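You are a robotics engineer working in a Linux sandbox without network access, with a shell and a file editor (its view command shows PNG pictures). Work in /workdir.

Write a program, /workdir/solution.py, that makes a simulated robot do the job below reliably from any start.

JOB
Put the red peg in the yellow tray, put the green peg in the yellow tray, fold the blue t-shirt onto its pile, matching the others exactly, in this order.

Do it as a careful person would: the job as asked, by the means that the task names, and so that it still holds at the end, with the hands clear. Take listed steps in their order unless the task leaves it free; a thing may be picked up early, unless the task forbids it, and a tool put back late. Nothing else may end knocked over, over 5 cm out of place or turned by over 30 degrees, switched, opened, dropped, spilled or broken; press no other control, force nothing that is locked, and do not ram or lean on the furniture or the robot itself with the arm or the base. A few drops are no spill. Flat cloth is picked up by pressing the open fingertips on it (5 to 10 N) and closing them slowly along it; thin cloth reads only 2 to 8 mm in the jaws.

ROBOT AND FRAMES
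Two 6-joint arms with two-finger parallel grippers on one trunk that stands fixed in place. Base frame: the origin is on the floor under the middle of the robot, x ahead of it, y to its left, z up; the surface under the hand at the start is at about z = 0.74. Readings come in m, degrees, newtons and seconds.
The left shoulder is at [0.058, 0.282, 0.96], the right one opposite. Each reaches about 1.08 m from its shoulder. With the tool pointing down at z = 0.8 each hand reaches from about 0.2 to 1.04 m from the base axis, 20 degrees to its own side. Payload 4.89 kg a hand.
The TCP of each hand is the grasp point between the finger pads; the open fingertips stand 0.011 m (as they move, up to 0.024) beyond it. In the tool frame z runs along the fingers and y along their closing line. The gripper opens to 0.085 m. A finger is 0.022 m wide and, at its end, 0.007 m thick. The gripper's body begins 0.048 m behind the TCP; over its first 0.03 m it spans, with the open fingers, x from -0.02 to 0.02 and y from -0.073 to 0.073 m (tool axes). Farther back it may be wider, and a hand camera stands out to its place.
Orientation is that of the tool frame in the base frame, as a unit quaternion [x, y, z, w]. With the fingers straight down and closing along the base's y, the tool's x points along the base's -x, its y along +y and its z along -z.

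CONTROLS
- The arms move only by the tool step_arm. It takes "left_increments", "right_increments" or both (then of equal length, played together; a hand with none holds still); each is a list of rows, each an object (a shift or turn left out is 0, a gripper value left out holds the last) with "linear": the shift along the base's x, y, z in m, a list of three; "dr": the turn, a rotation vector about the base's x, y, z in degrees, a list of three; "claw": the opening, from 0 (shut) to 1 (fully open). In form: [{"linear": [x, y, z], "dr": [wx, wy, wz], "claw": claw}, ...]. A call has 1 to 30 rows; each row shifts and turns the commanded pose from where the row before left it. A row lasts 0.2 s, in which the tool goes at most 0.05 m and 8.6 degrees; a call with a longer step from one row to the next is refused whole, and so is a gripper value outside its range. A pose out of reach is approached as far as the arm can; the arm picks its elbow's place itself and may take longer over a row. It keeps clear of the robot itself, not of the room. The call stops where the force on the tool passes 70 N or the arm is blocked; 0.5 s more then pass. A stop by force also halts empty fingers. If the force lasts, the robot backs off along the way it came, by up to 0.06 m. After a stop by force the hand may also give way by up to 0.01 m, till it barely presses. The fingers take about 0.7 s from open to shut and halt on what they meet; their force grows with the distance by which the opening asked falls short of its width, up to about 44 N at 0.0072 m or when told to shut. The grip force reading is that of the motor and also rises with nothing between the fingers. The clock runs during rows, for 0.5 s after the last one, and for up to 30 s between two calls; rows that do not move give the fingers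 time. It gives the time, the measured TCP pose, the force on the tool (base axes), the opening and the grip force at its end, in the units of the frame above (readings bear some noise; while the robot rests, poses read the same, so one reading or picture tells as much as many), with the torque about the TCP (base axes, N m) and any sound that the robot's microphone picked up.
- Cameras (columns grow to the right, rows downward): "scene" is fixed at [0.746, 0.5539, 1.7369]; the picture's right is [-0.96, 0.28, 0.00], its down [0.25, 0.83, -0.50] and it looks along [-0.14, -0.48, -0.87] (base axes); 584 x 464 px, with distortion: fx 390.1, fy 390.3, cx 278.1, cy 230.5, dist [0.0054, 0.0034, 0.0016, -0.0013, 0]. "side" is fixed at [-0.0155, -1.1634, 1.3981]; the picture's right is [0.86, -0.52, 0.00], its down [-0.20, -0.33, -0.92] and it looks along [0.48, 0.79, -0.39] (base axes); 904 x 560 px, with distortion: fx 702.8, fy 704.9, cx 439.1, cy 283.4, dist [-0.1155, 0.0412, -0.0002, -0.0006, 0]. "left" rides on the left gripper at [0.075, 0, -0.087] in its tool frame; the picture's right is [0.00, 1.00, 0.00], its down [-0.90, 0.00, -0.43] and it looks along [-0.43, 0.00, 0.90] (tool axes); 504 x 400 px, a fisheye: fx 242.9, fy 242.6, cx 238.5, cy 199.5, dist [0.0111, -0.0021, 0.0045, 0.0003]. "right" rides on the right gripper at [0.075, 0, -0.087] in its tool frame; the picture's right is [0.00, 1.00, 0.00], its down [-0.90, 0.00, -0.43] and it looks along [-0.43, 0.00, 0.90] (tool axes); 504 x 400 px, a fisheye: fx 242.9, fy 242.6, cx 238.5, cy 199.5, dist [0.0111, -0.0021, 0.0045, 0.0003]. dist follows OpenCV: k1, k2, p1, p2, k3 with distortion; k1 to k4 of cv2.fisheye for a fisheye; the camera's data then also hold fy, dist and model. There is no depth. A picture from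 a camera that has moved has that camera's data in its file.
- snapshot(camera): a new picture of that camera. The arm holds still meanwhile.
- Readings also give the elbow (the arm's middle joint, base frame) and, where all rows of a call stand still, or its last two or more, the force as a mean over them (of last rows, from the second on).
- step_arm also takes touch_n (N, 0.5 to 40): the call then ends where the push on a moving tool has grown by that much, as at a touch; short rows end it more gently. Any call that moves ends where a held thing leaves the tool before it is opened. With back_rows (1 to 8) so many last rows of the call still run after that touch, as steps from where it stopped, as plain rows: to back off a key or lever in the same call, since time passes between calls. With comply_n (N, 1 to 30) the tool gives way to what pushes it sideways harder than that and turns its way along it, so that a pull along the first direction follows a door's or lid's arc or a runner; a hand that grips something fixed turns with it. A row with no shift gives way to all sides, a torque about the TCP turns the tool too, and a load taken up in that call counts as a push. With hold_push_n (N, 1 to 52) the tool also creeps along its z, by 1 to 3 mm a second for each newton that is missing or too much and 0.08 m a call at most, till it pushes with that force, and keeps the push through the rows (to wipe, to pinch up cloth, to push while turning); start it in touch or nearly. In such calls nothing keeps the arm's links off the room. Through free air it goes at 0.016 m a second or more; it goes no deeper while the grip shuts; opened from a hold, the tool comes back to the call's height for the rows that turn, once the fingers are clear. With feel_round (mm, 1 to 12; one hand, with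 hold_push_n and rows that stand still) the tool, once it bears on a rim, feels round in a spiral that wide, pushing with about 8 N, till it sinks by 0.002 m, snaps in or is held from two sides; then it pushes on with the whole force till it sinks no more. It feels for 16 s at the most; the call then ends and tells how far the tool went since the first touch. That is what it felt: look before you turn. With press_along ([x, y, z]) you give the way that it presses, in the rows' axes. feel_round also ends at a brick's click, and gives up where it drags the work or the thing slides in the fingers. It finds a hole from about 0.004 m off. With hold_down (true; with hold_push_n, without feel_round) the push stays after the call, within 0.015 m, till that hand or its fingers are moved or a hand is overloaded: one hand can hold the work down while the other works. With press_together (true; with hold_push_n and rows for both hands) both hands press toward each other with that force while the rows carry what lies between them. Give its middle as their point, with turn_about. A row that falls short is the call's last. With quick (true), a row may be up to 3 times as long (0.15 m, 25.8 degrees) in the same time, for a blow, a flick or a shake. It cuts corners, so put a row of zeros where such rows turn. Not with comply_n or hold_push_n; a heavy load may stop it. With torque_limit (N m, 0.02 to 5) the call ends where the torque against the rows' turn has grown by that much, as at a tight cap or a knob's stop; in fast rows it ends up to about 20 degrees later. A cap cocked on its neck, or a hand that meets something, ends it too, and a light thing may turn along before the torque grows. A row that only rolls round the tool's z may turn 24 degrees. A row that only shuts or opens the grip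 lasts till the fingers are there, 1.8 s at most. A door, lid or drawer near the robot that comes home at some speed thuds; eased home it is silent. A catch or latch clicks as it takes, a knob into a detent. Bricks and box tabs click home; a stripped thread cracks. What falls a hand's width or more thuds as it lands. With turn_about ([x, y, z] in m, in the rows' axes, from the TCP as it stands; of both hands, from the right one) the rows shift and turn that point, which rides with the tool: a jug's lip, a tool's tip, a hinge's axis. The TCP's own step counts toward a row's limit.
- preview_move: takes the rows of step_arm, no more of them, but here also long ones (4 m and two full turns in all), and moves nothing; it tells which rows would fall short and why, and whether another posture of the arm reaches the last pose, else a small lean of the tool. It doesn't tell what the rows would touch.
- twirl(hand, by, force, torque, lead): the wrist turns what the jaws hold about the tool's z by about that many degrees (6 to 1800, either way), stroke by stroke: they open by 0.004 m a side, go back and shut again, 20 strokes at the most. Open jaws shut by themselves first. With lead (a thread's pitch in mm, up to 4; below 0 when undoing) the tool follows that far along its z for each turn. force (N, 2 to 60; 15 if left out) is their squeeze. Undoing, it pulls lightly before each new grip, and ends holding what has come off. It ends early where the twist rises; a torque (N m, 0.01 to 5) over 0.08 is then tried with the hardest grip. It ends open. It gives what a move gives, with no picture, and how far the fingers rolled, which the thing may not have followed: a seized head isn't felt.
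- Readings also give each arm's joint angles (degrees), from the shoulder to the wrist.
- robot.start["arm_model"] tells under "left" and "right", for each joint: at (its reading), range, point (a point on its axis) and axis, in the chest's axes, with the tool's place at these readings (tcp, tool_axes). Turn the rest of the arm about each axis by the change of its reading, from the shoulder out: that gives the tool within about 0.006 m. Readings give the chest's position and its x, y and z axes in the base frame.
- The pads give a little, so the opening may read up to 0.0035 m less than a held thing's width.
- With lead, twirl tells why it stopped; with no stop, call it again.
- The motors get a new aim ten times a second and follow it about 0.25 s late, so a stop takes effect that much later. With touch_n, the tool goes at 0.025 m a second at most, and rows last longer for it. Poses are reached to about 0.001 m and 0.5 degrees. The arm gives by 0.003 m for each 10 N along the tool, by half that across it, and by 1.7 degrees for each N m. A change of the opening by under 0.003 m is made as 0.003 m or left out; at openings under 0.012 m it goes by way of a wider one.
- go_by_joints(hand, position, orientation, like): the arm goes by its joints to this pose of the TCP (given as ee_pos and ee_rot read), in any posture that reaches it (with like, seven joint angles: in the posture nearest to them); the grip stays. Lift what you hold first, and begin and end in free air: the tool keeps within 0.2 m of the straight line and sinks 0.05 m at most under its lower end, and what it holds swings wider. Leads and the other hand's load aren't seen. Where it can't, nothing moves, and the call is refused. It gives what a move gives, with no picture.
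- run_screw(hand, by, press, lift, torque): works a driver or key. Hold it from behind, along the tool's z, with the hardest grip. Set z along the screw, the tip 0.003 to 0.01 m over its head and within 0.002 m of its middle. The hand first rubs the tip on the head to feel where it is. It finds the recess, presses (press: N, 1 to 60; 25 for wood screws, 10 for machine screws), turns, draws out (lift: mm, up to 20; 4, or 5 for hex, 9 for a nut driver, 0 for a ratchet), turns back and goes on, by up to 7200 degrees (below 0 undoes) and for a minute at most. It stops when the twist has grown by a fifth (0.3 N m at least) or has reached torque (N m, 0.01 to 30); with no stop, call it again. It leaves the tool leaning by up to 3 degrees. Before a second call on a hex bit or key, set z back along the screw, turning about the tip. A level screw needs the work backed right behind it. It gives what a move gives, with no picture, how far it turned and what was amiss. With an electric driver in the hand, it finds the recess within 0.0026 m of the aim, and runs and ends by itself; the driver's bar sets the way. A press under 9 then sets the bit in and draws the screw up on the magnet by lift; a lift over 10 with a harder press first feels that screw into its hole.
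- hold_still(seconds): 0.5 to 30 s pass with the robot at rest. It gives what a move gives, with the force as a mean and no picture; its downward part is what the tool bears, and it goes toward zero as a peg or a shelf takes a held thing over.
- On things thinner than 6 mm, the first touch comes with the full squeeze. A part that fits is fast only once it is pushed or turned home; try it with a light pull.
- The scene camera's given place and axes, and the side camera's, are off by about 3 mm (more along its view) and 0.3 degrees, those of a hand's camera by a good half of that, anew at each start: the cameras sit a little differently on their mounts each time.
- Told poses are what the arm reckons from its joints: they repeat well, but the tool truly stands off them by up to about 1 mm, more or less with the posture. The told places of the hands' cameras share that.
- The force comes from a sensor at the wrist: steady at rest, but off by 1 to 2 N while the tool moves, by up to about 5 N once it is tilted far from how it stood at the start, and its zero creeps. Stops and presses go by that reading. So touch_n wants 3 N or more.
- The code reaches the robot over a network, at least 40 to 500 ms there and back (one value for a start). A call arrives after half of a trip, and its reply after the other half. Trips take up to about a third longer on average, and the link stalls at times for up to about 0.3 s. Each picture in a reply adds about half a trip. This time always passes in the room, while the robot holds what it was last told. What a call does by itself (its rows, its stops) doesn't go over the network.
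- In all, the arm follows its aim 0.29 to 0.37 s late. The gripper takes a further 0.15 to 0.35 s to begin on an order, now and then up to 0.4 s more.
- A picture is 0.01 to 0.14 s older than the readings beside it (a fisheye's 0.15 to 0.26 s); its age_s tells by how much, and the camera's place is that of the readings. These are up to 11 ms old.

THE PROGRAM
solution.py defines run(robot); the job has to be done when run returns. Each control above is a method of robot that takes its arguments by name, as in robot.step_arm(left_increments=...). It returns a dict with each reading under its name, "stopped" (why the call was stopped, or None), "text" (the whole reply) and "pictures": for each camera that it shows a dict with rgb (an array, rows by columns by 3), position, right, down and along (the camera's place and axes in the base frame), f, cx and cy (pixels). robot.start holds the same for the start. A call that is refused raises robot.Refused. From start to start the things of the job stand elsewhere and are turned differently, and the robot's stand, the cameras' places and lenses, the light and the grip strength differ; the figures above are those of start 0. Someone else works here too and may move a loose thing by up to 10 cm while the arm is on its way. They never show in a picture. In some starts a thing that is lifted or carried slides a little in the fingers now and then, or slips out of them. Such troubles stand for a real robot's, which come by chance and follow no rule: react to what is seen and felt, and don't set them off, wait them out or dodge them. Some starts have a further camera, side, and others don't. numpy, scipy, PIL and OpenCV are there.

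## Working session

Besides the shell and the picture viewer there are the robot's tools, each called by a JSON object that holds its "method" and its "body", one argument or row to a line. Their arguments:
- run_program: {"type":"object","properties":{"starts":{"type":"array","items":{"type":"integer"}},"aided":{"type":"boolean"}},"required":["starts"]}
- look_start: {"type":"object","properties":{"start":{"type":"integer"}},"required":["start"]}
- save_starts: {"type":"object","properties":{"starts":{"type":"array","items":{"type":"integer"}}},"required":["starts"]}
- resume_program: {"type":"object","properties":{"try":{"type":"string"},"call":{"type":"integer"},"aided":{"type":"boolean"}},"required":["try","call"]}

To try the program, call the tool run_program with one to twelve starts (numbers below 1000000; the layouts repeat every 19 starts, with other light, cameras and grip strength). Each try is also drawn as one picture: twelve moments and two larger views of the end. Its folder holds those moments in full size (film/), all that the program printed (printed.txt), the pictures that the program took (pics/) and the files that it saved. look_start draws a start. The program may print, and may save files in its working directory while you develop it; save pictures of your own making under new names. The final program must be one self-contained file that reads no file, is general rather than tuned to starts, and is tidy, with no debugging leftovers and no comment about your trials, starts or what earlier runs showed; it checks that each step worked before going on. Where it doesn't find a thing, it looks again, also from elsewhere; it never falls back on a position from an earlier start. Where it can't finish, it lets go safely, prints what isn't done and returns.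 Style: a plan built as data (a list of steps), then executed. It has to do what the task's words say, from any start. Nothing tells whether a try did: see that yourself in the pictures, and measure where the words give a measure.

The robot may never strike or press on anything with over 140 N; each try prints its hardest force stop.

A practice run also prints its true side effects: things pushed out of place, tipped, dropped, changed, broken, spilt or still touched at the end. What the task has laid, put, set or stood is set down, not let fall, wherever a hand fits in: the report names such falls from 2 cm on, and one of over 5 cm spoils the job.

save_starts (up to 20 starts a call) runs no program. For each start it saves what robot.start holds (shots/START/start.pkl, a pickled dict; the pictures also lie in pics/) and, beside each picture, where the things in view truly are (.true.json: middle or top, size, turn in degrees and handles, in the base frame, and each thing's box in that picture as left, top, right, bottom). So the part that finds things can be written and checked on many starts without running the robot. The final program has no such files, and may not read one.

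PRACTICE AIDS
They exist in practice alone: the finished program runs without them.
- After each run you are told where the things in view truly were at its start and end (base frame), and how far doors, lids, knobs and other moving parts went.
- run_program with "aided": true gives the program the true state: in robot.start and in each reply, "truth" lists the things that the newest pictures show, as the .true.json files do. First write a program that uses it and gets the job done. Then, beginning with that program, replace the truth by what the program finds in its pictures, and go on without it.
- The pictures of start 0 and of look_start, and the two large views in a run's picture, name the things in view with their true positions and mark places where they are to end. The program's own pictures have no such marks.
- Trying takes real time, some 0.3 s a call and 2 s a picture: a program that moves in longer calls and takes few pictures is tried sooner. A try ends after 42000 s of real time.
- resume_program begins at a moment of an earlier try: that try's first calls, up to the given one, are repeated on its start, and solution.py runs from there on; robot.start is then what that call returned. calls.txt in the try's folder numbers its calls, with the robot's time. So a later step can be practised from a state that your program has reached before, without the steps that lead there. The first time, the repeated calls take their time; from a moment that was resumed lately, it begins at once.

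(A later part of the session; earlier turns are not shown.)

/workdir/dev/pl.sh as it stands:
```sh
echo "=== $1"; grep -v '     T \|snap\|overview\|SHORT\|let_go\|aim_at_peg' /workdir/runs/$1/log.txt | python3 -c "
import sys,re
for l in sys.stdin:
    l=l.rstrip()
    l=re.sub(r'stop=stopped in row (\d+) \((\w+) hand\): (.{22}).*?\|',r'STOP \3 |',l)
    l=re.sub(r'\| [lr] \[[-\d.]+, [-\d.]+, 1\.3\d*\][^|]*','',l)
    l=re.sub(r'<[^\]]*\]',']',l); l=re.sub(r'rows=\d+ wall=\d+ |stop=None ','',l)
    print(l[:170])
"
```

```bash
cd /workdir; sh dev/pl.sh 036_start1008
```

```text
=== 036_start1008
V ['rim', 'far', 'out', 'rim']
STAGE survey
survey [ 0.247  1.     0.79  -0.795] Box([0.7275, -0.3875], -90.0, [0.13, 0.115]) Box([0.4656, -0.4058], 2.2, [0.3543, 0.2791])
STAGE pegs
   peg red Box([0.6322, 0.4822], -44.1, [0.0709, 0.0266]) -> Box([0.6334, 0.4835], -44.9, [0.0764, 0.0233])
   lean 0 room 0.136 cloth False
9 [close_on_peg] t=8.3 | l [0.633, 0.483, 0.812] F [0.4, -0.4, 0.8] w 0.0464 ff 0.1 
10 [close_on_peg] t=10.7 | l [0.634, 0.484, 0.767] F [0.0, 0.2, 0.7] w 0.0464 ff 0.0 
11 [close_on_peg] t=12.8 | l [0.634, 0.484, 0.767] F [0.2, -0.4, 0.0] w 0.018 ff 25.6 
   spot [ 0.75749991 -0.125     ] 22.925403308643816
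   way [([0.693, 0.179, 0.795], 0), ([0.757, -0.125, 0.795], 0)]
12 [carry_peg] t=18.1 | l [0.757, -0.126, 0.796] F [0.4, -0.1, -0.1] w 0.018 ff 25.8 
13 [put_peg_down] t=20.4 STOP the force on the tool  | l [0.758, -0.126, 0.767] F [0.4, 0.8, 0.9] w 0.018 ff 25.5 
   peg red Box([0.7597, -0.1189], 23.6, [0.0732, 0.0229]) -> Box([0.7571, -0.1226], 23.6, [0.0771, 0.0226])
   lean 0 room 0.129 cloth False
21 [close_on_peg] t=31.7 | r [0.756, -0.122, 0.811] F [0.0, -0.1, 0.4] w 0.0464 ff 0.1
22 [close_on_peg] t=34.1 | r [0.756, -0.122, 0.767] F [-0.1, 0.1, 0.3] w 0.0464 ff 0.0
23 [close_on_peg] t=35.4 | r [0.756, -0.122, 0.767] F [0.0, -0.1, 0.1] w 0.0176 ff 26.0
   way [([0.749, -0.184, 0.81], 0), ([0.749, -0.245, 0.81], 0)]
24 [carry_peg] t=37.6 | r [0.748, -0.245, 0.809] F [-0.2, 0.3, -0.5] w 0.0176 ff 25.9
25 [carry_peg] t=39.7 | r [0.729, -0.326, 0.81] F [0.1, 0.3, 0.0] w 0.0424 ff 0.0
   DROPPED rim [0.001 0.058]
31 [look_into_tray] t=48.5 | r [0.776, -0.385, 0.91] F [-0.3, 0.0, 0.3] w 0.0852 ff 0.1
   in tray Box([0.73, -0.3853], -90.0, [0.13, 0.109]) 1358 0
STAGE pegs
   peg green Box([0.4107, 0.5934], -78.9, [0.0682, 0.0206]) -> Box([0.412, 0.5939], -78.2, [0.0751, 0.0219])
   lean 0 room 3.4028234e+35 cloth False
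38 [close_on_peg] t=56.9 | l [0.413, 0.594, 0.812] F [0.4, -0.1, 0.4] w 0.046 ff 0.0 
39 [close_on_peg] t=59.3 | l [0.413, 0.594, 0.767] F [0.1, -0.2, 0.3] w 0.046 ff 0.1 
40 [close_on_peg] t=61.4 | l [0.413, 0.594, 0.767] F [0.3, 0.1, 0.6] w 0.018 ff 25.6 
   spot [0.85749991 0.025     ] 29.161245949363778
   way [([0.652, 0.309, 0.795], 0), ([0.857, 0.025, 0.795], 0)]
41 [carry_peg] t=67.3 | l [0.858, 0.025, 0.795] F [-0.4, 0.4, 0.4] w 0.018 ff 25.3 
42 [put_peg_down] t=69.4 STOP the force on the tool  | l [0.858, 0.025, 0.766] F [0.6, 0.1, 0.4] w 0.018 ff 25.6 
   peg green Box([0.8557, 0.0261], 26.8, [0.0648, 0.0213]) -> Box([0.858, 0.0293], 30.6, [0.0764, 0.0218])
   lean 10 room 3.4028234e+35 cloth False
50 [close_on_peg] t=81.8 | r [0.855, 0.029, 0.814] F [-0.2, 0.5, 0.4] w 0.0464 ff 0.1
51 [close_on_peg] t=84.2 | r [0.856, 0.028, 0.769] F [0.5, -0.2, 0.8] w 0.0464 ff 0.0
52 [close_on_peg] t=85.7 | r [0.856, 0.028, 0.769] F [0.5, 0.1, 0.7] w 0.0176 ff 26.1
   way [([0.806, -0.109, 0.812], 10), ([0.746, -0.246, 0.812], 10)]
53 [carry_peg] t=88.7 | r [0.746, -0.246, 0.812] F [0.3, 0.8, 0.5] w 0.0176 ff 25.5
54 [carry_peg] t=91.0 | r [0.801, -0.383, 0.81] F [-0.2, 0.1, -0.3] w 0.0424 ff 0.1
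   DROPPED far [0.073 0.003]
60 [look_into_tray] t=99.5 | r [0.78, -0.386, 0.911] F [0.0, -0.2, 0.6] w 0.0852 ff 0.1
   in tray Box([0.731, -0.3853], -90.0, [0.13, 0.111]) 145 997
   peg green Box([0.8119, -0.394], 34.6, [0.0527, 0.0242]) -> Box([0.805, -0.3912], 18.3, [0.0645, 0.0225])
   lean 0 room 0.019 cloth False
64 [draw_peg] t=103.2 | r [0.807, -0.39, 0.817] F [-0.4, -0.2, 0.3] w 0.0 ff 21.0
65 [draw_peg] t=104.6 STOP the force on the tool  | r [0.807, -0.39, 0.808] F [-0.2, -0.1, 0.6] w 0.0 ff 20.5
66 [draw_peg] t=106.8 | r [0.861, -0.39, 0.806] F [-0.6, -0.5, 0.0] w 0.0 ff 20.7
67 [draw_peg] t=108.1 | r [0.862, -0.39, 0.906] F [0.0, -0.1, -0.4] w 0.0 ff 21.4
71 [look_into_tray] t=114.2 | r [0.78, -0.386, 0.911] F [-0.7, -0.5, 0.4] w 0.0852 ff 0.1
   in tray Box([0.7295, -0.3853], -90.0, [0.13, 0.111]) 123 1029
   peg green Box([0.8129, -0.3961], 35.8, [0.0575, 0.0261]) -> Box([0.8047, -0.3917], 20.0, [0.0657, 0.0227])
   lean 0 room 0.02 cloth False
75 [draw_peg] t=117.2 | r [0.808, -0.391, 0.817] F [-0.2, 0.1, 0.2] w 0.0004 ff 1.9
76 [draw_peg] t=118.7 STOP the force on the tool  | r [0.809, -0.392, 0.806] F [-0.1, -0.1, 0.0] w 0.0 ff 21.1
77 [draw_peg] t=120.9 | r [0.863, -0.392, 0.804] F [-0.6, -0.3, 0.0] w 0.0 ff 20.2
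78 [draw_peg] t=122.2 | r [0.863, -0.392, 0.904] F [-0.7, -0.4, -0.7] w 0.0 ff 20.8
82 [look_into_tray] t=128.1 | r [0.778, -0.386, 0.911] F [-0.1, -0.2, 0.1] w 0.0852 ff 0.1
   in tray Box([0.7282, -0.3853], -90.0, [0.13, 0.111]) 120 1040
   peg green Box([0.8113, -0.396], 36.4, [0.056, 0.025]) -> Box([0.8041, -0.3927], 20.9, [0.0658, 0.0221])
   lean 0 room 0.021 cloth False
86 [draw_peg] t=131.7 | r [0.806, -0.392, 0.817] F [-0.6, -0.1, 0.1] w 0.0 ff 21.7
87 [draw_peg] t=133.2 STOP the force on the tool  | r [0.807, -0.392, 0.806] F [-0.5, -0.2, -0.2] w 0.0 ff 20.7
88 [draw_peg] t=135.5 | r [0.862, -0.392, 0.804] F [-0.8, -0.1, 0.0] w 0.0 ff 21.3
89 [draw_peg] t=136.7 | r [0.862, -0.392, 0.904] F [-0.3, 0.0, -0.1] w 0.0 ff 21.0
93 [look_into_tray] t=142.8 | r [0.776, -0.387, 0.91] F [-0.5, -0.3, 0.1] w 0.0848 ff 0.2
   in tray Box([0.7254, -0.386], 89.3, [0.1282, 0.1098]) 92 1072
   peg green Box([0.8096, -0.3974], 37.1, [0.0575, 0.0255]) -> Box([0.8032, -0.3943], 22.4, [0.0662, 0.0228])
   lean 0 room 0.024 cloth False
97 [draw_peg] t=146.3 | r [0.806, -0.394, 0.816] F [-0.3, -0.3, -0.2] w 0.0 ff 21.3
98 [draw_peg] t=147.8 STOP the force on the tool  | r [0.807, -0.394, 0.805] F [-0.1, -0.1, 0.4] w 0.0 ff 20.4
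99 [draw_peg] t=150.0 | r [0.861, -0.394, 0.804] F [-0.4, 0.0, -0.1] w 0.0 ff 20.9
100 [draw_peg] t=151.2 | r [0.861, -0.395, 0.904] F [-0.4, -0.2, -0.4] w 0.0 ff 20.8
104 [look_into_tray] t=157.1 | r [0.773, -0.387, 0.911] F [-0.4, 0.1, 0.2] w 0.0852 ff 0.1
   in tray Box([0.7248, -0.3856], -90.0, [0.13, 0.111]) 103 1092
   peg green Box([0.8096, -0.3973], 38.9, [0.0574, 0.0257]) -> Box([0.8037, -0.3963], 23.5, [0.0665, 0.0226])
   lean 0 room 0.024 cloth False
108 [draw_peg] t=160.7 | r [0.806, -0.397, 0.817] F [-0.2, 0.0, -0.2] w 0.0 ff 21.4
109 [draw_peg] t=162.2 STOP the force on the tool  | r [0.807, -0.396, 0.805] F [-0.1, -0.3, 0.6] w 0.0 ff 20.5
110 [draw_peg] t=164.4 | r [0.861, -0.397, 0.803] F [-0.5, 0.0, 0.0] w 0.0 ff 21.0
111 [draw_peg] t=165.7 | r [0.862, -0.397, 0.904] F [-0.2, -0.6, -0.3] w 0.0 ff 20.6
115 [look_into_tray] t=171.8 | r [0.774, -0.389, 0.911] F [-0.4, -0.4, 0.5] w 0.0848 ff 0.0
   in tray Box([0.7247, -0.3854], 89.3, [0.1301, 0.1109]) 53 1193
   peg green Box([0.8128, -0.3994], 41.1, [0.0586, 0.0273]) -> Box([0.8047, -0.3968], 26.9, [0.0676, 0.0233])
   lean 0 room 0.025 cloth False
119 [draw_peg] t=175.3 | r [0.808, -0.398, 0.816] F [-0.2, 0.1, 0.3] w 0.0 ff 21.2
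120 [draw_peg] t=176.9 STOP the force on the tool  | r [0.808, -0.398, 0.804] F [-0.3, 0.0, -0.3] w 0.0 ff 21.0
121 [draw_peg] t=179.1 | r [0.863, -0.398, 0.802] F [-0.4, 0.1, 0.4] w 0.0 ff 21.4
122 [draw_peg] t=180.4 | r [0.863, -0.398, 0.902] F [0.3, -0.7, -0.3] w 0.0 ff 21.0
126 [look_into_tray] t=186.3 | r [0.776, -0.387, 0.91] F [-0.2, 0.2, 0.2] w 0.0852 ff 0.0
   in tray Box([0.7244, -0.3857], 89.0, [0.1298, 0.1111]) 9 1353
   peg green Box([0.8128, -0.4048], 50.3, [0.064, 0.0285]) -> Box([0.8056, -0.402], 35.1, [0.0707, 0.024])
   lean 0 room 0.027 cloth False
130 [draw_peg] t=190.6 | r [0.809, -0.402, 0.816] F [-0.2, 0.1, 0.0] w 0.0 ff 20.8
131 [draw_peg] t=192.2 STOP the force on the tool  | r [0.809, -0.402, 0.802] F [-0.3, -0.5, 0.2] w 0.0 ff 21.0
132 [draw_peg] t=194.4 | r [0.863, -0.401, 0.8] F [-0.5, 0.0, -0.2] w 0.0 ff 21.1
133 [draw_peg] t=195.7 | r [0.863, -0.402, 0.9] F [-0.5, -0.3, -0.2] w 0.0 ff 21.2
137 [look_into_tray] t=201.7 | r [0.774, -0.388, 0.911] F [-0.1, -0.2, 0.3] w 0.0852 ff 0.1
   in tray Box([0.7234, -0.3865], 88.8, [0.1301, 0.1112]) 2 1399
   peg green Box([0.8117, -0.4061], 51.1, [0.0644, 0.0281]) -> Box([0.8051, -0.4042], 37.0, [0.0722, 0.0248])
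   lean 0 room 0.026 cloth False
141 [draw_peg] t=205.7 | r [0.808, -0.404, 0.817] F [-0.5, -0.3, -0.1] w 0.0 ff 21.5
142 [draw_peg] t=207.3 STOP the force on the tool  | r [0.809, -0.404, 0.801] F [0.1, -0.4, 0.1] w 0.0 ff 20.9
143 [draw_peg] t=209.6 | r [0.863, -0.404, 0.8] F [-0.4, -0.5, 0.5] w 0.0 ff 20.7
144 [draw_peg] t=210.8 | r [0.863, -0.404, 0.899] F [-0.1, -0.2, -0.7] w 0.0 ff 20.9
148 [look_into_tray] t=216.8 | r [0.772, -0.389, 0.911] F [-0.9, -0.2, 0.2] w 0.0852 ff 0.1
   in tray Box([0.7226, -0.3867], 88.6, [0.1301, 0.1108]) 0 1226
   peg green Box([0.8074, -0.4032], 55.1, [0.0721, 0.0236]) -> Box([0.805, -0.407], 51.3, [0.0739, 0.0194])
   lean 0 room 0.028 cloth False
152 [draw_peg] t=221.1 | r [0.806, -0.408, 0.817] F [-0.4, -0.3, -0.3] w 0.0 ff 15.8
153 [draw_peg] t=223.5 STOP the force on the tool  | r [0.807, -0.408, 0.781] F [-0.5, -0.3, 0.5] w 0.0 ff 15.6
154 [draw_peg] t=225.7 | r [0.861, -0.407, 0.779] F [-0.7, -0.5, 0.0] w 0.0 ff 16.0
155 [draw_peg] t=227.0 | r [0.861, -0.408, 0.879] F [-0.4, -0.6, -0.6] w 0.0 ff 15.2
159 [look_into_tray] t=233.2 | r [0.774, -0.388, 0.91] F [-0.3, -0.7, -0.1] w 0.0852 ff 0.0
   in tray Box([0.7214, -0.3879], 88.5, [0.1292, 0.1099]) 0 1221
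   peg green Box([0.8074, -0.4032], 55.6, [0.0721, 0.0239]) -> Box([0.8055, -0.4074], 51.7, [0.0745, 0.0195])
   lean 0 room 0.03 cloth False
163 [draw_peg] t=237.2 | r [0.808, -0.408, 0.816] F [-0.4, -0.7, 0.3] w 0.0 ff 20.8
164 [draw_peg] t=239.6 STOP the force on the tool  | r [0.808, -0.408, 0.781] F [-0.3, -0.6, 0.2] w 0.0 ff 19.2
165 [draw_peg] t=241.9 | r [0.863, -0.408, 0.779] F [-0.7, -0.6, -0.3] w 0.0 ff 20.8
166 [draw_peg] t=243.2 | r [0.863, -0.408, 0.879] F [-0.8, -0.3, 0.0] w 0.0 ff 20.8
170 [look_into_tray] t=249.3 | r [0.772, -0.388, 0.91] F [-0.6, -0.7, 0.1] w 0.0848 ff 0.1
   in tray Box([0.7234, -0.3873], 88.2, [0.1297, 0.1119]) 0 1263
   peg green Box([0.8067, -0.4045], 55.9, [0.0721, 0.0243]) -> Box([0.8057, -0.4074], 52.2, [0.0745, 0.019])
   lean 0 room 0.027 cloth False
174 [draw_peg] t=253.3 | r [0.808, -0.407, 0.816] F [-0.3, -0.5, 0.1] w 0.0 ff 20.1
175 [draw_peg] t=255.7 STOP the force on the tool  | r [0.808, -0.407, 0.781] F [-0.4, 0.1, 1.7] w 0.0 ff 19.8
176 [draw_peg] t=257.9 | r [0.863, -0.407, 0.779] F [-0.3, -0.2, 0.0] w 0.0 ff 19.7
177 [draw_peg] t=259.2 | r [0.863, -0.408, 0.878] F [-0.1, -0.9, -0.6] w 0.0 ff 19.5
181 [look_into_tray] t=265.3 | r [0.771, -0.389, 0.91] F [-0.3, -0.5, 0.3] w 0.0852 ff 0.1
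   in tray Box([0.722, -0.3867], 88.7, [0.13, 0.1103]) 0 1247
   peg green Box([0.8076, -0.4055], 56.0, [0.0728, 0.0241]) -> Box([0.8056, -0.4085], 52.3, [0.0749, 0.0195])
   lean 0 room 0.029 cloth False
185 [draw_peg] t=269.3 | r [0.808, -0.409, 0.817] F [-0.5, -0.4, -0.4] w 0.0 ff 20.9
186 [draw_peg] t=271.7 STOP the force on the tool  | r [0.808, -0.409, 0.781] F [-1.4, 0.3, 3.7] w 0.0 ff 18.8
187 [draw_peg] t=273.9 | r [0.862, -0.409, 0.779] F [-0.3, -0.3, -0.2] w 0.0 ff 21.1
188 [draw_peg] t=275.2 | r [0.863, -0.409, 0.878] F [-0.2, -0.4, -0.4] w 0.0 ff 20.8
192 [look_into_tray] t=281.3 | r [0.771, -0.386, 0.91] F [-0.5, -0.3, 0.2] w 0.0848 ff 0.0
   in tray Box([0.7219, -0.387], 88.7, [0.1295, 0.1099]) 0 1206
   peg green Box([0.8085, -0.4036], 55.8, [0.0728, 0.0238]) -> Box([0.8067, -0.4089], 52.6, [0.0745, 0.0194])
   lean 0 room 0.031 cloth False
196 [draw_peg] t=285.3 | r [0.809, -0.409, 0.817] F [-0.5, -0.3, -0.2] w 0.0 ff 18.9
197 [draw_peg] t=287.7 STOP the force on the tool  | r [0.809, -0.409, 0.781] F [-0.2, -0.2, 1.5] w 0.0 ff 16.2
198 [draw_peg] t=290.0 | r [0.864, -0.409, 0.778] F [-0.3, -0.4, 0.2] w 0.0 ff 19.7
199 [draw_peg] t=291.4 | r [0.864, -0.409, 0.879] F [-0.4, -0.3, -0.4] w 0.0 ff 19.4
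203 [look_into_tray] t=298.3 | r [0.773, -0.388, 0.91] F [0.0, 0.0, 0.3] w 0.0848 ff 0.0
   in tray Box([0.7219, -0.387], 88.8, [0.1298, 0.1106]) 0 1283
   peg green Box([0.8088, -0.4063], 56.3, [0.0728, 0.0243]) -> Box([0.8071, -0.4093], 52.7, [0.0748, 0.0194])
   lean 0 room 0.03 cloth False
207 [draw_peg] t=303.1 | r [0.81, -0.409, 0.817] F [-0.2, -0.3, 0.1] w 0.0 ff 18.3
208 [draw_peg] t=305.5 STOP the force on the tool  | r [0.809, -0.409, 0.781] F [-0.2, 0.1, 0.5] w 0.0 ff 18.3
209 [draw_peg] t=307.7 | r [0.865, -0.408, 0.779] F [0.0, -0.8, -0.2] w 0.0 ff 19.3
210 [draw_peg] t=308.9 | r [0.864, -0.409, 0.878] F [-0.1, -1.0, -0.3] w 0.0 ff 18.7
214 [look_into_tray] t=315.2 | r [0.774, -0.388, 0.91] F [0.0, -0.6, -0.7] w 0.0852 ff 0.1
   in tray Box([0.7214, -0.388], 88.3, [0.1292, 0.1104]) 0 1254
   peg green Box([0.8093, -0.4066], 56.4, [0.0728, 0.0243]) -> Box([0.8075, -0.41], 52.9, [0.0748, 0.0194])
   lean 0 room 0.032 cloth False
218 [draw_peg] t=319.1 | r [0.811, -0.409, 0.816] F [-0.3, -0.5, 0.2] w 0.0 ff 20.9
219 [draw_peg] t=321.5 STOP the force on the tool  | r [0.811, -0.409, 0.781] F [-0.4, -0.4, 1.2] w 0.0 ff 16.0
220 [draw_peg] t=323.8 | r [0.865, -0.409, 0.779] F [-0.6, -0.4, -0.2] w 0.0 ff 21.3
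221 [draw_peg] t=325.1 | r [0.865, -0.409, 0.879] F [-0.2, -0.6, -0.1] w 0.0 ff 21.0
225 [look_into_tray] t=331.1 | r [0.772, -0.388, 0.911] F [0.2, 0.0, 0.2] w 0.0852 ff 0.2
   in tray Box([0.7226, -0.3867], 88.6, [0.1299, 0.1113]) 0 1316
   peg green Box([0.8095, -0.4068], 56.7, [0.0728, 0.0248]) -> Box([0.8079, -0.4101], 53.2, [0.0746, 0.0194])
   lean 0 room 0.03 cloth False
229 [draw_peg] t=335.5 | r [0.811, -0.41, 0.817] F [0.1, -0.4, -0.1] w 0.0 ff 20.7
230 [draw_peg] t=337.9 STOP the force on the tool  | r [0.811, -0.41, 0.781] F [-0.4, -0.1, 1.3] w 0.0 ff 16.1
231 [draw_peg] t=340.2 | r [0.866, -0.41, 0.779] F [-0.4, -0.5, -0.1] w 0.0 ff 20.1
232 [draw_peg] t=341.4 | r [0.866, -0.41, 0.878] F [-0.2, -0.4, -0.4] w 0.0 ff 21.1
236 [look_into_tray] t=347.5 | r [0.771, -0.388, 0.911] F [-0.6, -0.3, 0.5] w 0.0852 ff 0.0
   in tray Box([0.7223, -0.3871], 88.3, [0.1296, 0.1103]) 0 1286
   peg green Box([0.8092, -0.4065], 57.1, [0.0728, 0.0242]) -> Box([0.8085, -0.4103], 53.6, [0.0751, 0.0196])
   lean 0 room 0.032 cloth False
240 [draw_peg] t=351.5 | r [0.81, -0.411, 0.816] F [0.1, -0.4, 0.1] w 0.0 ff 19.6
241 [draw_peg] t=353.9 STOP the force on the tool  | r [0.81, -0.411, 0.781] F [-0.2, 0.3, 1.3] w 0.0 ff 17.3
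242 [draw_peg] t=356.2 | r [0.865, -0.411, 0.779] F [-0.7, -0.4, -0.1] w 0.0 ff 20.0
243 [draw_peg] t=357.4 | r [0.865, -0.412, 0.878] F [-0.6, -0.5, -0.3] w 0.0 ff 20.1
247 [look_into_tray] t=363.7 | r [0.775, -0.389, 0.91] F [0.0, -0.4, -0.3] w 0.0848 ff 0.0
   in tray Box([0.7211, -0.3879], 88.7, [0.1291, 0.1102]) 0 1292
   peg green Box([0.8101, -0.4076], 57.6, [0.0736, 0.0244]) -> Box([0.8086, -0.4108], 53.5, [0.0742, 0.0192])
   lean 0 room 0.034 cloth False
251 [close_on_peg] t=367.3 | r [0.809, -0.412, 0.813] F [-0.4, -0.6, 0.1] w 0.046 ff 0.1
252 [close_on_peg] t=369.7 | r [0.809, -0.412, 0.767] F [-0.3, 0.0, -0.1] w 0.046 ff 0.0
253 [close_on_peg] t=371.5 | r [0.809, -0.412, 0.767] F [-0.4, -0.1, 0.2] w 0.016 ff 25.3
   way [([0.781, -0.329, 0.81], 0), ([0.741, -0.248, 0.81], 0)]
254 [carry_peg] t=374.9 | r [0.742, -0.249, 0.81] F [-0.3, -0.8, -0.1] w 0.016 ff 26.4
255 [carry_peg] t=376.8 | r [0.757, -0.313, 0.81] F [-0.4, -0.2, -0.1] w 0.0424 ff 0.1
   DROPPED out [0.035 0.076]
   SETBACK put the green peg in the tray the green peg would not go into the tray
```

```bash
cd /workdir; cat dev/p3_pegs.py
```

```text
# ---------------------------------------------------------------- the workplace

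class Job:
    """The arms and what is known of the workplace."""

    def __init__(self, robot):
        self.arms = Arms(robot)
        self.pictures = []  # the latest overview
        self.table = self.tray = self.pile = self.pile_home = None
        self.shirt = self.frame = self.grips = None  # what the latest check found
        self.hem = self.hem_corners = self.hem_sides = self.halves = None  # of the shirt once it is folded in half


def hover(hand, point, z, yaw, opening=None):
    pos = at(point, z)
    return Aim(pos, leaned(hand, pos, yaw), opening)


def overview(job, shift):
    """Raise both open hands over the table and take a picture with each."""
    job.arms.move({hand: [hover(hand, np.add(spot, shift), 1.33, 0.0, 1.0)]
                   for hand, spot in zip(HANDS, ((0.57, 0.25), (0.57, -0.33)))})
    job.pictures = [job.arms.picture(hand) for hand in HANDS]
    if "DRY" in globals() and job.table: return DRY_TOP(job)  # dev
    return Top(job.pictures, TABLE + 0.005)


def search(job, what, finder, first=(0.0, 0.0)):
    """What the finder makes of an overview, taken from further places if it finds nothing."""
    for shift in (first, (0.08, -0.12), (-0.08, 0.08)):
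        found = finder(overview(job, shift))
        if found is not None:
            return found
    raise Unfinished("cannot see " + what)


def survey(job):
    def workplace(top):
        found = (find_table(top), find_tray(Top(job.pictures, TABLE + TRAY_RIM / 2)),
                 find_pile(Top(job.pictures, PILE_TOP - 0.012)))
        return found if all(found) else None

    job.table, job.tray, job.pile = search(job, "the table with the tray and the pile", workplace)
    job.pile_home = job.pile.origin
    log("survey", np.round(job.table, 3), job.tray, job.pile)  # dev


# ---------------------------------------------------------------- the pegs

PEG_MIDDLE = 0.009
TRAY_FLOOR, TRAY_RIM = 0.004, 0.03
PILE_TOP = TABLE + 0.039
PEG_OPENING = 0.046
OVER_TABLE, OVER_RIM, OVER_CLOTH = 0.028, 0.043, 0.075  # heights at which a peg is carried
OTHER = {"red": "green", "green": "red"}
MOST_PEG_MOVES = 12


def peg_grip(point, floor, yaw, lean):
    """The tool pose that holds a peg lying on the floor at point, along the heading yaw."""
    rot = tool(yaw, lean, yaw)
    tilt = np.radians(abs(lean))
    z = floor + 0.003 + TIPS * np.cos(tilt) + 0.011 * np.sin(tilt)
    return at(point - 0.015 * rot.apply([0, 0, 1])[:2], z), rot


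def peg_lean(hand, point, yaw, leans=(0, 10, -10, 20, -20)):
    """The least lean along the peg with which the hand can take it and lift it, or None."""
    for lean in leans:
        pos, rot = peg_grip(point, TABLE, yaw, lean)
        if reaches(hand, pos + [0, 0, 0.03], rot):
            return lean
    return None


def aim_at_peg(job, hand, colour, peg):
    """Bring the open hand over the peg until a close look finds it where it was expected."""
    for _ in range(4):
        job.arms.go(hand, hover(hand, peg.origin, TABLE + 0.17, peg.heading, 1.0))
        top = Top.around([job.arms.picture(hand)], TABLE + PEG_MIDDLE, peg.origin, 0.17)
        seen = find_peg(top, colour, job.table)
        log("   peg", colour, peg, "->", seen)  # dev
        if seen is None:
            break
        if length(seen.origin - peg.origin) < 0.02 and abs(wrap(seen.heading - peg.heading, 180)) < 20:
            return Box(seen.origin, peg.heading + wrap(seen.heading - peg.heading, 180), seen.size), top
        peg = seen
    return None, None


def draw_peg(job, hand, peg, heading, by):
    """Press the shut fingertips on a peg that cannot be gripped where it lies, and draw it along a heading."""
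    arms = job.arms
    aim = hold(hand, at(peg.origin + 0.003 * way(heading), TABLE + PEG_MIDDLE), peg.heading, spare=0.04)
    arms.go(hand, Aim(aim.pos + [0, 0, 0.045], aim.rot, 0.0))
    arms.go(hand, Aim(aim.pos), touch_n=4)
    start = arms.pos[hand] - [0, 0, 0.002]
    end = start + at(by * way(heading), 0)
    arms.go(hand, Aim(start), Aim(start), Aim(end), Aim(end), step=0.012)
    arms.go(hand, Aim(end + [0, 0, 0.1]))


def close_on_peg(job, hand, peg, lean, on_cloth):
    """Shut the fingers on the peg. On cloth they first feel for it and back off, so as not to pinch it up."""
    arms = job.arms
    pos, rot = peg_grip(peg.origin, TABLE, peg.heading, lean)
    arms.go(hand, Aim(pos + [0, 0, 0.045], rot, claw(PEG_OPENING)))
    arms.go(hand, Aim(pos - [0, 0, 0.008 * on_cloth]), touch_n=5)
    if on_cloth:
        arms.go(hand, Aim(arms.pos[hand] + [0, 0, 0.008]))
    arms.go(hand, Aim(claw=0.0))
    return holds_peg(job, hand)


def take_peg(job, hand, colour, peg):
    """Grip the peg and give the heading and lean of the grip, or else move it to where it can be gripped."""
    peg, top = aim_at_peg(job, hand, colour, peg)
    if peg is None:
        return None
    room = top.distance_to(job.tray.holds(top.xy) | without_specks(top.colour[OTHER[colour]] | top.cloth))
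    lean, on_cloth = peg_lean(hand, peg.origin, peg.heading), bool(top.sample(top.cloth, peg.origin))
    log("   lean", lean, "room", top.sample(room, peg.origin).round(3), "cloth", on_cloth)  # dev
    if lean is None:
        draw_peg(job, hand, peg, heading_of(arm_base(hand)[:2] - peg.origin), 0.12)
    elif top.sample(room, peg.origin) < PEG_OPENING / 2 + 0.011 and not on_cloth:
        away = max(range(0, 360, 15), key=lambda heading: top.sample(room, peg.origin + 0.04 * way(heading)))
        draw_peg(job, hand, peg, away, 0.055)
    elif close_on_peg(job, hand, peg, lean, on_cloth):
        return peg.heading, lean
    else:
        let_go(job, hand, PEG_OPENING)
    return None


def let_go(job, hand, opening):
    arms = job.arms
    arms.go(hand, Aim(claw=claw(opening)))
    back = arms.pos[hand] - 0.06 * arms.rot[hand].apply([0, 0, 1])
    arms.go(hand, Aim(back), hover(hand, back, TABLE + 0.19, 0.0, 1.0))


def holds_peg(job, hand):
    return 0.008 < job.arms.width(hand) < 0.03 and "left the tool" not in (job.arms.reading["stopped"] or "")


def crosses(top, to_cloth, start, end):
    """Whether the straight way from start to end comes close to cloth, other than in leaving it."""
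    line = np.linspace(start, end, 30)
    return (top.sample(to_cloth, line) <= np.minimum(0.7 * np.linalg.norm(line - start, axis=1), 0.04)).any()


def way_to(job, top, hand, end, yaw, lean, height):
    """Aims that take a peg to end this high over the bare table or, where there is no such way, over the cloth."""
    start, to_cloth = job.arms.pos[hand][:2], top.distance_to(top.cloth)
    corners = [np.array([x, y]) for x in np.arange(min(start[0], end[0]), job.table.far - 0.12, 0.02)
               for y in np.linspace(start[1], end[1], 9)[:-1]]
    for corner in sorted(corners, key=lambda corner: max(length(corner - start), length(end - corner))):
        if not crosses(top, to_cloth, start, corner) and not crosses(top, to_cloth, end, corner):
            pos = peg_grip(corner, TABLE + height, yaw, lean)[0]
            rot = leaned(hand, pos, yaw, lean, yaw)
            if rot and angles_of(rot)[1] < 35:
                return [Aim(pos, rot), Aim(*peg_grip(end, TABLE + height, yaw, lean))]
    return [Aim(*peg_grip(end, TABLE + OVER_CLOTH, yaw, lean))]


def carry_peg(job, hand, aims):
    """Lift the held peg and take it through the aims. True if it is still held."""
    log("   way", [(aim.pos.round(3).tolist(), round(angles_of(aim.rot)[1])) for aim in aims])  # dev
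    job.arms.go(hand, Aim(at(job.arms.pos[hand], aims[0].pos[2])), *aims, step=0.03)
    return holds_peg(job, hand)


def put_peg_down(job, hand, aims, floor):
    """Carry the peg through the aims and set it down on the floor there, unless it slips out on the way."""
    arms = job.arms
    if holds_peg(job, hand) and carry_peg(job, hand, aims):
        yaw, lean, _ = angles_of(aims[-1].rot)
        lowest = peg_grip(aims[-1].pos[:2], floor - 0.002, yaw, lean)[0][2]
        arms.go(hand, Aim(at(aims[-1].pos, lowest)), touch_n=4)
    let_go(job, hand, arms.width(hand) + 0.012)


def hand_over_spot(job, top, colour, lean):
    """A bare spot that both hands reach, with the heading in which the peg is to lie there."""
    to_cloth = top.distance_to(top.cloth)
    room = top.distance_to(top.cloth | top.colour["yellow"] | top.colour[OTHER[colour]])
    spots = []
    for x in np.arange(job.table.near + 0.06, job.table.far - 0.12, 0.025):
        for y in np.arange(-0.2, job.table.left - 0.22, 0.025):
            spot = np.array([x, y])
            if top.sample(room, spot) < 0.07:
                continue
            yaw = heading_of(at(spot, 0) - arm_base("right"))
            next_lean = peg_lean("right", spot, yaw)
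            if next_lean is not None and peg_lean("left", spot, yaw, [lean]) is not None:
                detours = sum(crosses(top, to_cloth, end, spot) for end in (job.arms.pos["left"][:2], job.tray.origin))
                spots.append((detours + 0.01 * abs(next_lean) + length(spot - job.tray.origin), x, y, yaw))
    if not spots:
        raise Unfinished("there is no bare spot to pass the peg on")
    _, x, y, yaw = min(spots)
    return np.array([x, y]), yaw


def pass_peg_on(job, top, colour, lean):
    """The left hand lays its peg where the right hand reaches it."""
    spot, yaw = hand_over_spot(job, top, colour, lean)
    log("   spot", spot, yaw)  # dev
    put_peg_down(job, "left", way_to(job, top, "left", spot, yaw, lean, OVER_TABLE), TABLE)


def tray_in_place(job, lean):
    """Hold the peg just past the tray and look whether the tray still stands where it was seen."""
    pos = peg_grip(job.tray.origin + [0.065, 0.0], TABLE + OVER_RIM, 0.0, lean)[0]
    job.arms.go("right", Aim(pos, leaned("right", pos, 0.0, lean)), step=0.03)
    top = Top.around([job.arms.picture("right")], TABLE + TRAY_RIM - 0.005, job.tray.origin, 0.25, 0.002)
    parts = top.patches(top.colour["yellow"] & ~top.cloth, 0.003)
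    log("   tray", job.tray, "->", [(Box.tightest(top.xy[p]), job.tray.holds(top.xy[p], 0.012).mean()) for p in parts])  # dev
    return bool(parts) and job.tray.holds(top.xy[parts[0]], 0.012).mean() > 0.9


def lay_peg_in_tray(job, top, colour, yaw, lean):
    """The right hand lays its peg in the free half of the tray, or back again if the tray has gone."""
    home, tray = job.arms.pos["right"][:2], job.tray
    aims = way_to(job, top, "right", tray.origin + [0.02, 0.14], 0.0, lean, OVER_RIM)
    if carry_peg(job, "right", aims) and tray_in_place(job, lean):
        other = find_peg(top, OTHER[colour], job.table)
        halves = [tray.point(side * 0.024) for side in (-1, 1)]
        place = max(halves, key=lambda half: length(half - other.origin) if other else 0)
        over = Aim(*peg_grip(place, TABLE + OVER_RIM, wrap(tray.heading + 90, 180), lean))
        put_peg_down(job, "right", [over], TABLE + TRAY_FLOOR)
    else:
        put_peg_down(job, "right", way_to(job, top, "right", home, yaw, lean, OVER_RIM), TABLE)


def look_into_tray(job, colour):
    """Place the tray anew from right above. Gives the points of the peg that show inside its rim, and outside."""
    job.arms.go("right", hover("right", job.tray.origin + [0.05, 0], TABLE + 0.17, 0.0, 1.0))
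    top = Top.around([job.arms.picture("right")], TABLE + TRAY_RIM, job.tray.origin, 0.17)
    job.tray = find_tray(top) or job.tray
    points = top.xy[without_specks(top.colour[colour]) & job.tray.holds(top.xy, 0.06)]
    inside = job.tray.holds(points, -0.002)
    log("   in tray", job.tray, inside.sum(), (~inside).sum())  # dev
    return points[inside], points[~inside]


def nudge_off_rim(job, overhang):
    """Sweep the shut fingertips inward just over the rim, against the part of the peg that hangs over it."""
    middle = overhang.mean(axis=0)
    outward = Frame(middle, heading_of(middle - job.tray.origin))
    start = outward.local(overhang)[:, 0].max() + 0.022
    aims = [hold("right", at(outward.point(along), TABLE + TRAY_RIM + height), wrap(outward.heading + 90, 180))
            for along, height in ((start, 0.06), (start, 0.008), (-0.04, 0.008), (-0.04, 0.09))]
    job.arms.go("right", aims[0]._replace(claw=0.0))
    job.arms.go("right", aims[1], aims[1], aims[2], aims[2], aims[3], step=0.015)


def put_peg_in_tray(job, colour):
    def peg_and_tray(top):
        found = top, find_peg(top, colour, job.table), find_tray(Top(job.pictures, TABLE + TRAY_RIM / 2))
        return found if all(found) else None

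    for _ in range(MOST_PEG_MOVES):
        top, peg, job.tray = search(job, f"the {colour} peg and the tray", peg_and_tray)
        if job.tray.holds(peg.origin, 0.06):
            inside, outside = look_into_tray(job, colour)
            if len(inside) > 25 * len(outside):
                return
            if len(inside) > 0.5 * len(outside):
                nudge_off_rim(job, outside)
                continue
        hand = "left" if peg_lean("right", peg.origin, peg.heading) is None else "right"
        grip = take_peg(job, hand, colour, peg)
        if grip and hand == "left":
            pass_peg_on(job, top, colour, grip[1])
        elif grip:
            lay_peg_in_tray(job, top, colour, *grip)
    raise Unfinished(f"the {colour} peg would not go into the tray")
```

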